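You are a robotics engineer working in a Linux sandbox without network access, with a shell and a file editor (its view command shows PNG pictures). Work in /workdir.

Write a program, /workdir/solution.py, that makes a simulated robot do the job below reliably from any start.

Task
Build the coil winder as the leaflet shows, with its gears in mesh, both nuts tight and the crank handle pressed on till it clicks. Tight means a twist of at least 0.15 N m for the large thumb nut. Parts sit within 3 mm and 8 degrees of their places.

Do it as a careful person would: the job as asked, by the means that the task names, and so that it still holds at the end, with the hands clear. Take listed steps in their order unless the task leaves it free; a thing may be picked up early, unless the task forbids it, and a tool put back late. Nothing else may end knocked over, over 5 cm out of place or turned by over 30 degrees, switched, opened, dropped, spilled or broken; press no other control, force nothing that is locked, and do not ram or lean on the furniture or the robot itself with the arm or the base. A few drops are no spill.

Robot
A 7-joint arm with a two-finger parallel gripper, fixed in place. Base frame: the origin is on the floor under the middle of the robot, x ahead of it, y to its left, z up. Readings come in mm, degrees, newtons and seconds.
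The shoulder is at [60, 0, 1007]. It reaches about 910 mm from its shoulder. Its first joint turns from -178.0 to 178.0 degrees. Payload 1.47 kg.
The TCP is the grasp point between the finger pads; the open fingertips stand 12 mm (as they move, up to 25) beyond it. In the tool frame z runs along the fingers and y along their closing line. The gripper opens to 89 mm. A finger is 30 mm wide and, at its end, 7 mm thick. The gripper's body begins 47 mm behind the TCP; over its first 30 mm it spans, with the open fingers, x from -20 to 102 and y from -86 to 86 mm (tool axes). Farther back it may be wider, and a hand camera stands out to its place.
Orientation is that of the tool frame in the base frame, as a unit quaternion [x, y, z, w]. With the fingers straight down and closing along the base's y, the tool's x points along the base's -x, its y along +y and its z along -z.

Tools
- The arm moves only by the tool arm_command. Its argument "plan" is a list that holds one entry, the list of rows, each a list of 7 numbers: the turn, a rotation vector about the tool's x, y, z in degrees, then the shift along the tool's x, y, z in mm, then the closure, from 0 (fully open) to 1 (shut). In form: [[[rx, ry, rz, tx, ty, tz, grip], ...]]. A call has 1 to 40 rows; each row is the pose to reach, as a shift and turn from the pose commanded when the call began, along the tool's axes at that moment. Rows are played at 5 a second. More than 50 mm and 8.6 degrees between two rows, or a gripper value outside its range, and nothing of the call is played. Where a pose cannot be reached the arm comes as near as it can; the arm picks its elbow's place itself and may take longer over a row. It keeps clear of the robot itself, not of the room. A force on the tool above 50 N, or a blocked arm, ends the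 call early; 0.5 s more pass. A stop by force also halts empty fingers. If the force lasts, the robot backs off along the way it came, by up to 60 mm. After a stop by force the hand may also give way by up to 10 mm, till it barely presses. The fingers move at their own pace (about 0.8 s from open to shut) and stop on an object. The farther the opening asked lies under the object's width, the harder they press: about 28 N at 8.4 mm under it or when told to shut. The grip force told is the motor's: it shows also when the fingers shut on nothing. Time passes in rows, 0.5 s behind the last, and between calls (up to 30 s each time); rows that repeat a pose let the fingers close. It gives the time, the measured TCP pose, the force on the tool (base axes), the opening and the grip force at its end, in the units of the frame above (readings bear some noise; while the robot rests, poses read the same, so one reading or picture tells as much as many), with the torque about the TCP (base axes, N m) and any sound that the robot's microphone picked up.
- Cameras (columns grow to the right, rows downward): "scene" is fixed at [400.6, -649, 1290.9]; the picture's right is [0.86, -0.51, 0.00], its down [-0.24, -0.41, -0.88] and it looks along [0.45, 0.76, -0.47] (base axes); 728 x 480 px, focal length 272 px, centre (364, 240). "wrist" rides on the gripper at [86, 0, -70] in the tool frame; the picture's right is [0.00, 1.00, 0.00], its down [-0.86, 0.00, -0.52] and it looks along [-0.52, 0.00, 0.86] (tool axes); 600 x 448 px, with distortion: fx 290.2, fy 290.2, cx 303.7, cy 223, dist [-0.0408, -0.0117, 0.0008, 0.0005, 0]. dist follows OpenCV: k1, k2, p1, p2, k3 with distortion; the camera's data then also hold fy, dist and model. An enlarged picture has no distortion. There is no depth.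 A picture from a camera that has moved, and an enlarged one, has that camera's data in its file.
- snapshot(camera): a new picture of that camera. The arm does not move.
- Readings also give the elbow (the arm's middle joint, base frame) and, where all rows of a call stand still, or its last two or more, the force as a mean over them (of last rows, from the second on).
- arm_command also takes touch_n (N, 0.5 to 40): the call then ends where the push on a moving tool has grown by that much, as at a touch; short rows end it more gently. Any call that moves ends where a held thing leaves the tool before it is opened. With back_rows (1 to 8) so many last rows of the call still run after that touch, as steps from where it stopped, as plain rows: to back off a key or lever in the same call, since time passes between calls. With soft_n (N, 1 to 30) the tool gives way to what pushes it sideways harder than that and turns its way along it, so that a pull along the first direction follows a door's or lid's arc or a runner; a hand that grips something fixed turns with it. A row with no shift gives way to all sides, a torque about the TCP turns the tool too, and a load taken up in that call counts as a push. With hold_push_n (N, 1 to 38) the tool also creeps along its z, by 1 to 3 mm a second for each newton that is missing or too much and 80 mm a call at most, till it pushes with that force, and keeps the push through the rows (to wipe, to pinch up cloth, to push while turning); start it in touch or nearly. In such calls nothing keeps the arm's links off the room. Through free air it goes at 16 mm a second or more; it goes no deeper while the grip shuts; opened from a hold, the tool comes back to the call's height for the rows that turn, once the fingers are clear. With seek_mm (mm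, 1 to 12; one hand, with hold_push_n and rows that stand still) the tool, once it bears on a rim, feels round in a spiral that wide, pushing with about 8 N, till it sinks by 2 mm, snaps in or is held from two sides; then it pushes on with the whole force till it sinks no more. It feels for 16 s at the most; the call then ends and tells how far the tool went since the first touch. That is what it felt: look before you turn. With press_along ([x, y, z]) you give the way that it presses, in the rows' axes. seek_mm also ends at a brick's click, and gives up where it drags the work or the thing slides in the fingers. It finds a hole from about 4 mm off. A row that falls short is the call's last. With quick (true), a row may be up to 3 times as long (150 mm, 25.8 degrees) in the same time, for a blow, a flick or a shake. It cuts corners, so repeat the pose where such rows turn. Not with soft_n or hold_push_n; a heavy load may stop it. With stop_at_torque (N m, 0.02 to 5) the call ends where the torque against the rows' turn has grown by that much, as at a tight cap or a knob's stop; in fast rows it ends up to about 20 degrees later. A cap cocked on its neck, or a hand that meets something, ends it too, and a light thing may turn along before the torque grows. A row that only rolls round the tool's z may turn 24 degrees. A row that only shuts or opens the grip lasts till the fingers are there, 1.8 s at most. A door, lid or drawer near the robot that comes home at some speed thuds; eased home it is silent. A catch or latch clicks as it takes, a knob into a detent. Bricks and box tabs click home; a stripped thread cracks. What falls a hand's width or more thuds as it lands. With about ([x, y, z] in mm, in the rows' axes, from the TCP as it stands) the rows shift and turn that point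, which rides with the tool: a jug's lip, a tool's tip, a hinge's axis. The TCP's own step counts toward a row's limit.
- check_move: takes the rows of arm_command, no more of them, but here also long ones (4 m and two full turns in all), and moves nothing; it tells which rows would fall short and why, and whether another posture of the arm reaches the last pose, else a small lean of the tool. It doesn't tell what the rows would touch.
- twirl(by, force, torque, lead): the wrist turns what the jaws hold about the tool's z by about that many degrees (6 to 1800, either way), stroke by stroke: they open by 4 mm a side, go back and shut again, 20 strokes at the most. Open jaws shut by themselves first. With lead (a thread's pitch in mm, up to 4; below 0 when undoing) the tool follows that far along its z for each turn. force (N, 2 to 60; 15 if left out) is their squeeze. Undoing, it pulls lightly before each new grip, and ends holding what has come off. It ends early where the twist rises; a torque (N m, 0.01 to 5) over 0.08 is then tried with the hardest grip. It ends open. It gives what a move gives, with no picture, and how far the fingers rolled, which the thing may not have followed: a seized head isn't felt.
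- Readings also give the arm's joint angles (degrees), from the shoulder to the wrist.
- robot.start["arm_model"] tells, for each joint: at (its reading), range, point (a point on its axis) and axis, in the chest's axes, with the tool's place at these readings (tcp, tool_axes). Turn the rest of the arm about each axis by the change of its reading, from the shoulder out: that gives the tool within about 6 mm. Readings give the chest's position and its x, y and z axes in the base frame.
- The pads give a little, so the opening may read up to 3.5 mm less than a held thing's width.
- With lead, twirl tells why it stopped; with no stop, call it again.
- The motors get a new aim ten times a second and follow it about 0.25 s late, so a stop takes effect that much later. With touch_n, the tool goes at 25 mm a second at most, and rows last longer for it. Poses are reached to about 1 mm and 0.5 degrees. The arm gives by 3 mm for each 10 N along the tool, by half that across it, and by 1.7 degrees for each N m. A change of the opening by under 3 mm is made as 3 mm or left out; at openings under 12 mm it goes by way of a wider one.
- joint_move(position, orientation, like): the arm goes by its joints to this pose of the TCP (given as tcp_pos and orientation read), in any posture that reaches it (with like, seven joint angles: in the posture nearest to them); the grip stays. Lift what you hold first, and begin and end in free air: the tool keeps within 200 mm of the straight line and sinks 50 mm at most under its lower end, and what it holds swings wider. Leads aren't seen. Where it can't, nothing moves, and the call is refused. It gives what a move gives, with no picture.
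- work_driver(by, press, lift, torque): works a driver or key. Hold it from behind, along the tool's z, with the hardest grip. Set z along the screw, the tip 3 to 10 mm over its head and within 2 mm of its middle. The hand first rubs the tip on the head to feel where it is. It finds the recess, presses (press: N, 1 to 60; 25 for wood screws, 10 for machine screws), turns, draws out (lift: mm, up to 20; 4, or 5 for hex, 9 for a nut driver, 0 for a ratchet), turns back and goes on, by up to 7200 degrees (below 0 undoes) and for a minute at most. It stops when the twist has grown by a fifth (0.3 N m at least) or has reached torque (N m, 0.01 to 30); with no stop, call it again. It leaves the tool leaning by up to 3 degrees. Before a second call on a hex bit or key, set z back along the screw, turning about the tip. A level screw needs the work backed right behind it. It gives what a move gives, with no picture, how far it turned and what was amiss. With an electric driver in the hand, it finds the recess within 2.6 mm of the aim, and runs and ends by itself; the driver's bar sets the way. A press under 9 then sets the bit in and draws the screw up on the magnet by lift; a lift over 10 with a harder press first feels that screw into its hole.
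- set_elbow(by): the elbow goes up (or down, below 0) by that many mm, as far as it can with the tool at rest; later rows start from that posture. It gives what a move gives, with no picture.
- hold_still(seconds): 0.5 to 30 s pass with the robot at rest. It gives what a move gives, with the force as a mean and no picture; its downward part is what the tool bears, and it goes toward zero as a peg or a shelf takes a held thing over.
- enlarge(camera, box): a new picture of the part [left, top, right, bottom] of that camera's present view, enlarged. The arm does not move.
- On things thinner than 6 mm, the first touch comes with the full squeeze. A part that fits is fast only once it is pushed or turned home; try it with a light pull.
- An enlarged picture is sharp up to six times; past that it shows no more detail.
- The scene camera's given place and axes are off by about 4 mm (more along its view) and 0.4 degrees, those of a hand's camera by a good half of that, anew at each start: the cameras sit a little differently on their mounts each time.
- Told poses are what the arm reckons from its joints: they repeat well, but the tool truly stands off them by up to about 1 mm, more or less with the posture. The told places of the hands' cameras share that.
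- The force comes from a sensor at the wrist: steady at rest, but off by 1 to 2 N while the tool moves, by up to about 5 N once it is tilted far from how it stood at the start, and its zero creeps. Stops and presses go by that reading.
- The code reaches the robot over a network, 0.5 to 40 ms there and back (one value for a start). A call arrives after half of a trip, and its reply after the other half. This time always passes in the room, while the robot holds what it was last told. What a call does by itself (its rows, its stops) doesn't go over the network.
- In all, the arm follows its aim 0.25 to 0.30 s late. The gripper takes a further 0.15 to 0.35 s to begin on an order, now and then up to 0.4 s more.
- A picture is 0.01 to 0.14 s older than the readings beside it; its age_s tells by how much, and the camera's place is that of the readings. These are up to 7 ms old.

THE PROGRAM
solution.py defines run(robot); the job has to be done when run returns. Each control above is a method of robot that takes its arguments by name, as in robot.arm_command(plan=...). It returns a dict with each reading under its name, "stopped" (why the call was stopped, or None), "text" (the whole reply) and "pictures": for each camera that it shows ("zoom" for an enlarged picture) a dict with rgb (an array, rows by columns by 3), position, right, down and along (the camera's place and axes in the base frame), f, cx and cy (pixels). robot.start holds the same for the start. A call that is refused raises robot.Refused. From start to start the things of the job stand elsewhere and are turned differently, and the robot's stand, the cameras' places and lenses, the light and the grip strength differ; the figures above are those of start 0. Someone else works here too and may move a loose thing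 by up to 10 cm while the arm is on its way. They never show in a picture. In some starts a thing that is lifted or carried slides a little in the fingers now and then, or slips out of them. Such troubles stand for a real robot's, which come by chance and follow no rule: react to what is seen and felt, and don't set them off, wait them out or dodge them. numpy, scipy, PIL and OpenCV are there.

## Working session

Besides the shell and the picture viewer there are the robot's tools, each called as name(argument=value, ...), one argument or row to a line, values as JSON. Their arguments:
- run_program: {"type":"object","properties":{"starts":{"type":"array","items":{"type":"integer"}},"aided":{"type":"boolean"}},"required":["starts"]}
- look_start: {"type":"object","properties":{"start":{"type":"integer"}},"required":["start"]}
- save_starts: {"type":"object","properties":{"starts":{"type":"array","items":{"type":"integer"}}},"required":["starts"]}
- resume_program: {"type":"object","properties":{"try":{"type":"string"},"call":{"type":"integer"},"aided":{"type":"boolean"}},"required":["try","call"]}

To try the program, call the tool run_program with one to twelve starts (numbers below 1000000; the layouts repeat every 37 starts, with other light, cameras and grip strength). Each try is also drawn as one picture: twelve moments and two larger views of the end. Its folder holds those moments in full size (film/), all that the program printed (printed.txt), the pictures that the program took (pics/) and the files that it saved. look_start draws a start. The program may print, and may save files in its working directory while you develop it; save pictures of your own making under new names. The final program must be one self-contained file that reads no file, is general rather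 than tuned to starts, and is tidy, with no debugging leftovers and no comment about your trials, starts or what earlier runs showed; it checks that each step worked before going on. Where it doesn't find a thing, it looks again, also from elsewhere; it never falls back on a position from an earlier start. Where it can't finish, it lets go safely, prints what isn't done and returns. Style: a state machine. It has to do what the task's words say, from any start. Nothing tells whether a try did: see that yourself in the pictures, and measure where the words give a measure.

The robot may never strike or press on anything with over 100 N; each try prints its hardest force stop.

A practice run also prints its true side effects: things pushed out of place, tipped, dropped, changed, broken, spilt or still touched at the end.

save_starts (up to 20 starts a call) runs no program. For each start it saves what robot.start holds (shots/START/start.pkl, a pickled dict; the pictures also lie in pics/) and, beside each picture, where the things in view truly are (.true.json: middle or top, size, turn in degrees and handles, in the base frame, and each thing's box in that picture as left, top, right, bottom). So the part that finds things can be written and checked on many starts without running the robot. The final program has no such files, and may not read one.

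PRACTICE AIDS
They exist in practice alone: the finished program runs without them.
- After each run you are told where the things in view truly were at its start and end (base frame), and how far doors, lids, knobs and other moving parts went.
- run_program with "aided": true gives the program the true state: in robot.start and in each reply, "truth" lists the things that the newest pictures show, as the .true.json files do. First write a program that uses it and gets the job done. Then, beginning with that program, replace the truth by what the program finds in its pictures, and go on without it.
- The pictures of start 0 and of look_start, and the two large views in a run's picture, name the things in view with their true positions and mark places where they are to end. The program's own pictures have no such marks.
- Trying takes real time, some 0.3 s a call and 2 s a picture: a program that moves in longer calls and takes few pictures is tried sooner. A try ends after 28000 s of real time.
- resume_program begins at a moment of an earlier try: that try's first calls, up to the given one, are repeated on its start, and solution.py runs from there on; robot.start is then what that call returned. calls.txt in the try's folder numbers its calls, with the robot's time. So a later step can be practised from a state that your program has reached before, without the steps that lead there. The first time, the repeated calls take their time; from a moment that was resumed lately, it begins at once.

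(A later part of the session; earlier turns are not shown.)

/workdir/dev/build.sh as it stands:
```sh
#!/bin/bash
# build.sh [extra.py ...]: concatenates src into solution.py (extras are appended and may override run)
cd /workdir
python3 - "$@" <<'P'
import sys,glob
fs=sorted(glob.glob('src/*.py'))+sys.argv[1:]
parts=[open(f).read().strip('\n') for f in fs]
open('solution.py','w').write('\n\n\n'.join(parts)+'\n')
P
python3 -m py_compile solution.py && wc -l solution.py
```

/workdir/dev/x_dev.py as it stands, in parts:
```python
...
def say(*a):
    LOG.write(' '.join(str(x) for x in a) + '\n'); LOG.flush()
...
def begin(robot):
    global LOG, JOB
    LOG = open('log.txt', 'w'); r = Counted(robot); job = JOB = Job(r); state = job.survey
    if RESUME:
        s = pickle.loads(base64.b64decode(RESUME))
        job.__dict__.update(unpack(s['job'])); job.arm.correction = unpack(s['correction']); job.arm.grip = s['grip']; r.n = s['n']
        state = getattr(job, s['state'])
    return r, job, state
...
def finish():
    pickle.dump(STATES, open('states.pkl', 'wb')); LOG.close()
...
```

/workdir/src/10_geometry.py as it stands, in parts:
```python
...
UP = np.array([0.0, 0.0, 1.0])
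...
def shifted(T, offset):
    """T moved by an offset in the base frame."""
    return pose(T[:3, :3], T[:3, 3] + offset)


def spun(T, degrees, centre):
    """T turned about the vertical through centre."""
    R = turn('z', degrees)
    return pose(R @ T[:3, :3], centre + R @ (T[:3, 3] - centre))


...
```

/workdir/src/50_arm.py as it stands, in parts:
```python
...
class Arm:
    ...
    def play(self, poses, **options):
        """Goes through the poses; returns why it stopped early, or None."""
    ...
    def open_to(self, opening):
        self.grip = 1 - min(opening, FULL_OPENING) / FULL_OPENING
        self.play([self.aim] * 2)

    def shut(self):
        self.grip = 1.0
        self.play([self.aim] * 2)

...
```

```bash
cd /workdir; grep -v 'rows=2 \|rows=26 ' runs/015*/log.txt | cut -c1-240; cat runs/015*/printed.txt | tail -5
```

```text
goal [518.63 362.94 803.53] (np.float64(24.883090774912404), np.float64(-5.017471509783443))
  #203  {'stop_at_torque': 0.08} rows=16 t=308.2 p=[518.3, 361.1, 808.5] F=[0.0, 0.2, 0.0] M=[-0.05, -0.02, -0.01] w=22.8 q=[51, 33, -16, 101, 19, 48, 86] 
 fit001 look q=0.87 n=144 d=[-0.26  1.01 -0.08  0.   -0.   -0.  ] at=[517.49 362.49 779.16] yaw=63.2 tilt=0.0
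  #209  {'stop_at_torque': 0.06} rows=25 t=323.1 p=[518.4, 360.9, 804.2] F=[-0.6, 3.5, 1.9] M=[-0.08, -0.01, 0.01] w=22.5 q=[52, 33, -18, 101, 20, 47, 86] 
 fit002 look q=0.78 n=147 d=[ 0.29 -0.13  0.1  -0.   -0.    0.  ] at=[517.78 362.36 779.26] yaw=63.2 tilt=0.0
  #214  {'stop_at_torque': 0.06} rows=25 t=337.4 p=[518.2, 360.8, 803.9] F=[-0.5, 4.5, 1.2] M=[-0.03, -0.04, 0.02] w=22.5 q=[52, 33, -17, 101, 20, 47, 86] 
 fit003 look q=0.76 n=147 d=[-0.48 -0.27 -0.71 -0.   -0.    0.  ] at=[517.3  362.09 778.55] yaw=63.2 tilt=0.0
  #219  {'stop_at_torque': 0.06} rows=25 t=354.2 p=[518.0, 360.9, 804.0] F=[0.0, 3.1, 1.5] M=[-0.07, 0.05, 0.02] w=22.8 q=[51, 33, -16, 101, 19, 48, 85] 
 fit004 look q=0.90 n=159 d=[-0.34  0.26 -0.85 -0.   -0.    0.  ] at=[516.96 362.36 777.7 ] yaw=63.2 tilt=0.0
  #224  {'stop_at_torque': 0.06} rows=25 t=368.8 p=[517.6, 361.2, 803.4] F=[-0.4, 4.2, 0.4] M=[-0.02, 0.02, 0.01] w=22.5 q=[52, 34, -18, 101, 20, 48, 85] 
 fit005 look q=0.80 n=161 d=[ 0.09 -0.22 -0.26 -0.   -0.    0.  ] at=[517.05 362.13 777.44] yaw=63.2 tilt=0.0
  #229  {'stop_at_torque': 0.06} rows=25 t=383.0 p=[518.0, 360.9, 804.1] F=[-3.2, 1.0, 2.5] M=[-0.02, -0.01, 0.01] w=22.5 q=[52, 34, -17, 100, 20, 48, 85] 
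 fit006 look q=0.81 n=161 d=[-0.11  0.11 -0.62 -0.   -0.   -0.  ] at=[516.94 362.25 776.82] yaw=63.2 tilt=0.0
  #234  {'stop_at_torque': 0.06} rows=25 t=400.6 p=[518.0, 361.1, 803.5] F=[-3.4, 1.9, 0.0] M=[-0.01, -0.02, 0.02] w=22.8 q=[52, 34, -17, 100, 20, 48, 86] 
 fit007 look q=0.87 n=161 d=[-0.13 -0.2  -0.63 -0.   -0.    0.  ] at=[516.81 362.05 776.19] yaw=63.2 tilt=0.0
  #239  {'stop_at_torque': 0.06} rows=25 t=417.4 p=[517.9, 360.9, 804.1] F=[-3.7, 0.4, 1.9] M=[0.1, -0.05, 0.02] w=22.5 q=[51, 34, -17, 100, 19, 48, 86] 
 fit008 look q=0.84 n=160 d=[ 0.06  0.28 -0.39 -0.   -0.    0.  ] at=[516.87 362.34 775.79] yaw=63.2 tilt=0.0
  #244  {'stop_at_torque': 0.06} rows=25 t=431.4 p=[517.6, 361.0, 803.5] F=[-1.9, 2.7, 0.3] M=[0.0, -0.01, 0.02] w=22.8 q=[51, 33, -16, 101, 19, 47, 86] 
 fit009 look q=0.79 n=160 d=[-0.12 -0.04 -1.02 -0.   -0.   -0.  ] at=[516.75 362.3  774.77] yaw=63.2 tilt=0.0
  #249  {'stop_at_torque': 0.06} rows=25 t=449.6 p=[517.7, 361.0, 804.1] F=[-2.8, 2.1, 0.9] M=[-0.04, 0.02, 0.03] w=22.8 q=[52, 33, -17, 101, 20, 48, 86] 
 fit010 look q=0.88 n=160 d=[ 0.18 -0.17 -0.4  -0.   -0.    0.  ] at=[516.93 362.12 774.37] yaw=63.2 tilt=0.0
  #254  {'stop_at_torque': 0.06} rows=25 t=466.0 p=[517.6, 360.9, 804.3] F=[-3.1, 0.7, 2.2] M=[0.07, -0.05, 0.02] w=22.5 q=[51, 33, -17, 101, 19, 48, 86] 
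 fit011 look q=0.82 n=160 d=[-0.17  0.32 -0.66 -0.   -0.    0.  ] at=[516.76 362.45 773.71] yaw=63.2 tilt=0.0
  #259  {'stop_at_torque': 0.06} rows=25 t=476.2 p=[517.3, 362.6, 804.0] F=[-0.5, 0.5, -0.2] M=[0.03, -0.11, -0.1] w=22.5 q=[32, 35, 9, 97, -12, 52, -59] stopped in row 6: the torque grew by the amount asked; the commanded pose is now the m
    TEXT gripper_force: 27.5
  #260  {} rows=3 t=477.4 p=[517.3, 362.6, 804.0] F=[-0.5, 0.6, -0.2] M=[0.05, -0.04, -0.07] w=22.5 q=[32, 35, 9, 97, -12, 52, -59] 
  #261  {} rows=4 t=478.7 p=[517.4, 362.6, 804.0] F=[0.2, 0.0, -0.1] M=[0.05, -0.15, 0.13] w=22.5 q=[33, 35, 9, 96, -12, 52, -56] 
  #262  {} rows=4 t=480.0 p=[517.4, 362.6, 804.0] F=[-0.4, -0.6, 0.2] M=[0.06, -0.06, 0.24] w=22.5 q=[33, 35, 8, 96, -11, 53, -52] 
  #263  {} rows=4 t=481.4 p=[517.5, 362.5, 804.0] F=[-0.2, -0.5, 0.1] M=[0.06, -0.1, 0.22] w=22.8 q=[34, 35, 8, 96, -10, 53, -49] 
  #264  {} rows=4 t=482.7 p=[517.6, 362.9, 804.0] F=[-0.6, -0.4, 0.6] M=[-0.03, -0.04, 0.25] w=22.8 q=[34, 35, 7, 95, -10, 54, -46] 
  #265  {} rows=4 t=484.0 p=[517.6, 362.8, 804.0] F=[1.5, 2.4, -0.1] M=[0.11, 0.06, 0.11] w=22.8 q=[34, 35, 6, 95, -9, 54, -42] 
  #266  {} rows=4 t=485.4 p=[517.6, 362.1, 804.0] F=[0.5, 0.7, -0.1] M=[-0.01, 0.06, 0.11] w=22.8 q=[35, 35, 6, 95, -8, 54, -39] 
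  #267  {} rows=4 t=486.7 p=[517.6, 362.1, 804.0] F=[0.2, 0.1, -0.1] M=[0.09, -0.04, 0.07] w=22.8 q=[35, 36, 5, 94, -7, 55, -35] 
  #268  {} rows=4 t=488.1 p=[517.7, 362.2, 804.0] F=[-0.8, 0.0, 0.0] M=[-0.04, -0.06, 0.1] w=22.8 q=[35, 36, 5, 94, -6, 55, -32] 
  #269  {} rows=4 t=489.4 p=[517.6, 362.5, 804.1] F=[-2.8, -1.0, 0.9] M=[0.02, 0.04, 0.18] w=22.5 q=[36, 36, 4, 94, -6, 55, -29] 
  #270  {} rows=4 t=490.7 p=[517.8, 362.6, 804.1] F=[-3.0, -1.0, 0.5] M=[0.08, -0.02, 0.22] w=22.5 q=[36, 36, 4, 93, -5, 56, -25] 
  #271  {} rows=4 t=492.1 p=[517.8, 362.6, 804.1] F=[-0.5, -0.1, -0.1] M=[0.04, -0.02, 0.29] w=22.8 q=[36, 36, 3, 93, -4, 56, -22] 
  #272  {} rows=4 t=493.4 p=[517.9, 362.5, 804.1] F=[-2.7, -0.2, 0.3] M=[-0.05, -0.04, 0.22] w=22.8 q=[37, 36, 2, 93, -3, 56, -18] 
  #273  {} rows=4 t=494.7 p=[518.0, 362.7, 804.1] F=[-3.3, -0.3, 0.5] M=[-0.02, -0.05, 0.21] w=22.8 q=[37, 36, 2, 93, -2, 56, -15] 
  #274  {} rows=4 t=496.1 p=[518.1, 362.6, 804.1] F=[-0.6, -0.3, 0.0] M=[0.08, 0.05, 0.06] w=22.8 q=[38, 36, 1, 93, -2, 56, -12] 
  #275  {} rows=4 t=497.4 p=[518.1, 362.5, 804.1] F=[-0.3, -0.2, 0.0] M=[0.06, -0.01, 0.06] w=22.8 q=[38, 36, 1, 93, -1, 56, -8] 
  #276  {} rows=4 t=498.8 p=[518.3, 362.5, 804.0] F=[-2.5, -0.5, 0.2] M=[-0.08, 0.05, -0.01] w=22.5 q=[38, 36, 0, 92, 0, 56, -5] 
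 fit012 look q=0.89 n=160 d=[-0.12 -1.08  0.06 -0.    0.    0.  ] at=[516.64 361.37 773.77] yaw=63.2 tilt=0.0
```

```bash
cd /workdir; cat > dev/x_exp.py <<'E'
def run(robot):
    r,job,state=begin(robot); arm=job.arm; foot=job.seat[:3,3]
    def arc(T,deg,drop,step=8):
        n=math.ceil(abs(deg)/step); return [shifted(spun(T,deg*k/n,foot),-drop*k/n*UP) for k in range(1,n+1)]
    def tell():
        t=r.snapshot(camera='wrist').get('truth'); t=t['things'] if isinstance(t,dict) else t
        say([x for x in t if ('nut' in x['name'] and x['centre'][2]>760) or 'base' in x['name']])
    arm.grip=1; tell()
    for tq in (0.1,0.15,0.2,0.25,0.3,0.4):
        arm.open_to(31); arm.shut()
        arm.play(arc(arm.aim,-30,0,1.0),stop_at_torque=tq); tell()
    finish()
E
dev/build.sh dev/x_dev.py dev/x_resume.py dev/x_exp.py; sed -n '255,262p' runs/015*/calls.txt; head -5 runs/015*/calls.txt; wc -l runs/015*/calls.txt
```

```text
1524 solution.py
255 466.0 s arm_command
256 467.3 s arm_command
257 467.3 s enlarge
258 473.1 s arm_command
259 474.6 s arm_command
260 476.2 s arm_command
261 477.4 s arm_command
262 478.7 s arm_command
1 1.8 s arm_command
2 4.7 s joint_move
3 5.9 s arm_command
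4 5.9 s snapshot
5 9.8 s arm_command
279 runs/015_start7/calls.txt
```

resume_program(
  try="015_start7",
  call=259,
  aided=true,
)

```text
start 7: the program ran to its end; ended at 523 s after 25 calls; force stops 0; side effects: cw nut1 is still touched; picture: runs/016_start7/film.png
truly, at the start (base frame, mm): winder base middle [507.0, 275.0, 755.0], turned -97.0 degrees; orange crank gear middle [371.0, 387.0, 752.0], turned -103.0 degrees; teal double gear middle [462.0, 560.0, 741.0], turned -106.0 degrees; yellow spindle gear middle [474.0, 481.0, 746.0], turned 160.0 degrees; walnut top plate middle [526.0, 31.0, 745.0], turned -85.0 degrees; white pillar middle [537.0, 538.0, 743.0], turned 44.0 degrees; white pillar middle [565.0, 468.0, 743.0], turned -37.0 degrees; red hand wheel middle [343.0, 273.0, 743.0], turned 12.0 degrees; blue bobbin middle [482.0, -116.0, 746.0], turned 20.0 degrees; large thumb nut middle [455.0, 73.0, 737.0], turned 142.0 degrees; large thumb nut middle [367.0, 165.0, 737.0], turned -63.0 degrees; black crank handle middle [408.0, 269.0, 739.0], turned 71.0 degrees
truly, at the end (base frame, mm): winder base middle [507.0, 275.0, 755.0], turned -96.0 degrees; orange crank gear middle [511.0, 313.0, 766.0], turned -96.0 degrees; teal double gear middle [507.0, 274.0, 754.0], turned -97.0 degrees; yellow spindle gear middle [502.0, 236.0, 772.0], turned 174.0 degrees; walnut top plate middle [506.0, 275.0, 771.0], turned 84.0 degrees; white pillar middle [496.0, 187.0, 755.0], turned -4.0 degrees; white pillar middle [517.0, 362.0, 755.0], turned -101.0 degrees; red hand wheel middle [343.0, 273.0, 743.0], turned 12.0 degrees; blue bobbin middle [482.0, -116.0, 746.0], turned 20.0 degrees; large thumb nut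 middle [455.0, 73.0, 737.0], turned 142.0 degrees; large thumb nut middle [516.0, 362.0, 780.0], turned -35.0 degrees; black crank handle middle [408.0, 269.0, 739.0], turned 71.0 degrees; winder leaflet middle [719.0, 490.0, 863.0], turned -90.0 degrees; plate rest middle [526.0, 31.0, 736.0], turned -85.0 degrees; turntable leaflet middle [721.0, 65.0, 863.0], turned 90.0 degrees; teal turntable base middle [940.0, 290.0, 748.0], turned 90.0 degrees
```

```bash
cd /workdir; grep -v 'rows=2 ' runs/016*/log.txt | cut -c1-500; cat runs/016*/printed.txt | tail -5
```

```text
[{'name': 'winder base', 'centre': [507.0, 275.0, 755.0], 'size': [212.0, 90.0, 51.0], 'yaw': -96.0, 'tilt': 0, 'foot_top_z': [730.0, 781.0]}, {'name': 'walnut top plate', 'centre': [506.0, 275.0, 771.0], 'size': [204.0, 36.0, 6.0], 'yaw': 84.0, 'tilt': 0, 'foot_top_z': [768.0, 774.0]}, {'name': 'large thumb nut', 'centre': [516.0, 362.0, 780.0], 'size': [23.0, 23.0, 13.0], 'yaw': 10.0, 'tilt': 0, 'foot_top_z': [774.0, 787.0]}, {'name': 'teal turntable base', 'centre': [940.0, 290.0, 748.0], 'si
  #206  {'stop_at_torque': 0.1} rows=30 t=484.9 p=[517.2, 362.4, 804.3] F=[0.1, 0.1, 0.4] M=[-0.01, 0.02, 0.07] w=22.8 q=[32, 35, 9, 97, -12, 52, -61] 
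[{'name': 'winder base', 'centre': [507.0, 275.0, 755.0], 'size': [212.0, 90.0, 51.0], 'yaw': -96.0, 'tilt': 0, 'foot_top_z': [730.0, 781.0]}, {'name': 'walnut top plate', 'centre': [506.0, 275.0, 771.0], 'size': [204.0, 36.0, 6.0], 'yaw': 84.0, 'tilt': 0, 'foot_top_z': [768.0, 774.0]}, {'name': 'large thumb nut', 'centre': [516.0, 362.0, 780.0], 'size': [23.0, 23.0, 13.0], 'yaw': -20.0, 'tilt': 0, 'foot_top_z': [774.0, 787.0]}, {'name': 'teal turntable base', 'centre': [940.0, 290.0, 748.0], 's
  #210  {'stop_at_torque': 0.15} rows=30 t=490.6 p=[517.3, 362.4, 804.3] F=[-0.6, -0.8, 0.0] M=[0.03, -0.03, 0.01] w=22.8 q=[33, 35, 8, 96, -12, 53, -57] stopped in row 6: the torque grew by the amount asked; the commanded pose is now the measu
    TEXT gripper_force: 27.5
[{'name': 'winder base', 'centre': [507.0, 275.0, 755.0], 'size': [212.0, 90.0, 51.0], 'yaw': -96.0, 'tilt': 0, 'foot_top_z': [730.0, 781.0]}, {'name': 'walnut top plate', 'centre': [506.0, 275.0, 771.0], 'size': [204.0, 36.0, 6.0], 'yaw': 84.0, 'tilt': 0, 'foot_top_z': [768.0, 774.0]}, {'name': 'large thumb nut', 'centre': [516.0, 362.0, 780.0], 'size': [23.0, 23.0, 13.0], 'yaw': -25.0, 'tilt': 0, 'foot_top_z': [774.0, 787.0]}, {'name': 'teal turntable base', 'centre': [940.0, 290.0, 748.0], 's
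  #214  {'stop_at_torque': 0.2} rows=30 t=495.6 p=[517.3, 362.4, 804.4] F=[-1.0, -0.3, 0.1] M=[0.02, -0.14, 0.04] w=22.8 q=[33, 35, 8, 96, -11, 53, -54] stopped in row 4: the torque grew by the amount asked; the commanded pose is now the measu
    TEXT gripper_force: 27.9
[{'name': 'winder base', 'centre': [507.0, 275.0, 755.0], 'size': [212.0, 90.0, 51.0], 'yaw': -96.0, 'tilt': 0, 'foot_top_z': [730.0, 781.0]}, {'name': 'walnut top plate', 'centre': [506.0, 275.0, 771.0], 'size': [204.0, 36.0, 6.0], 'yaw': 84.0, 'tilt': 0, 'foot_top_z': [768.0, 774.0]}, {'name': 'large thumb nut', 'centre': [516.0, 362.0, 780.0], 'size': [23.0, 23.0, 13.0], 'yaw': -28.0, 'tilt': 0, 'foot_top_z': [774.0, 787.0]}, {'name': 'teal turntable base', 'centre': [940.0, 290.0, 748.0], 's
  #218  {'stop_at_torque': 0.25} rows=30 t=501.5 p=[517.4, 362.5, 804.4] F=[0.0, -0.5, -0.7] M=[0.08, -0.02, -0.04] w=22.8 q=[34, 35, 7, 95, -10, 54, -50] stopped in row 6: the torque grew by the amount asked; the commanded pose is now the measu
    TEXT gripper_force: 27.7
[{'name': 'winder base', 'centre': [507.0, 275.0, 755.0], 'size': [212.0, 90.0, 51.0], 'yaw': -96.0, 'tilt': 0, 'foot_top_z': [730.0, 781.0]}, {'name': 'walnut top plate', 'centre': [506.0, 275.0, 771.0], 'size': [204.0, 36.0, 6.0], 'yaw': 84.0, 'tilt': 0, 'foot_top_z': [768.0, 774.0]}, {'name': 'large thumb nut', 'centre': [516.0, 362.0, 780.0], 'size': [23.0, 23.0, 13.0], 'yaw': -32.0, 'tilt': 0, 'foot_top_z': [774.0, 787.0]}, {'name': 'teal turntable base', 'centre': [940.0, 290.0, 748.0], 's
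  #222  {'stop_at_torque': 0.3} rows=30 t=513.4 p=[518.0, 363.1, 804.3] F=[0.0, 0.1, -0.4] M=[0.0, -0.08, 0.33] w=22.5 q=[36, 36, 3, 93, -5, 56, -25] 
[{'name': 'winder base', 'centre': [507.0, 275.0, 755.0], 'size': [212.0, 90.0, 51.0], 'yaw': -96.0, 'tilt': 0, 'foot_top_z': [730.0, 781.0]}, {'name': 'walnut top plate', 'centre': [506.0, 275.0, 771.0], 'size': [204.0, 36.0, 6.0], 'yaw': 84.0, 'tilt': 0, 'foot_top_z': [768.0, 774.0]}, {'name': 'large thumb nut', 'centre': [516.0, 362.0, 780.0], 'size': [23.0, 23.0, 13.0], 'yaw': -34.0, 'tilt': 0, 'foot_top_z': [774.0, 787.0]}, {'name': 'teal turntable base', 'centre': [940.0, 290.0, 748.0], 's
  #226  {'stop_at_torque': 0.4} rows=30 t=523.0 p=[518.5, 362.6, 804.2] F=[-0.3, -0.3, -0.1] M=[-0.05, -0.05, 0.2] w=22.5 q=[39, 36, -1, 92, 1, 56, 1] 
[{'name': 'winder base', 'centre': [507.0, 275.0, 755.0], 'size': [212.0, 90.0, 51.0], 'yaw': -96.0, 'tilt': 0, 'foot_top_z': [730.0, 781.0]}, {'name': 'walnut top plate', 'centre': [506.0, 275.0, 771.0], 'size': [204.0, 36.0, 6.0], 'yaw': 84.0, 'tilt': 0, 'foot_top_z': [768.0, 774.0]}, {'name': 'large thumb nut', 'centre': [516.0, 362.0, 780.0], 'size': [23.0, 23.0, 13.0], 'yaw': -35.0, 'tilt': 0, 'foot_top_z': [774.0, 787.0]}, {'name': 'teal turntable base', 'centre': [940.0, 290.0, 748.0], 's
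```

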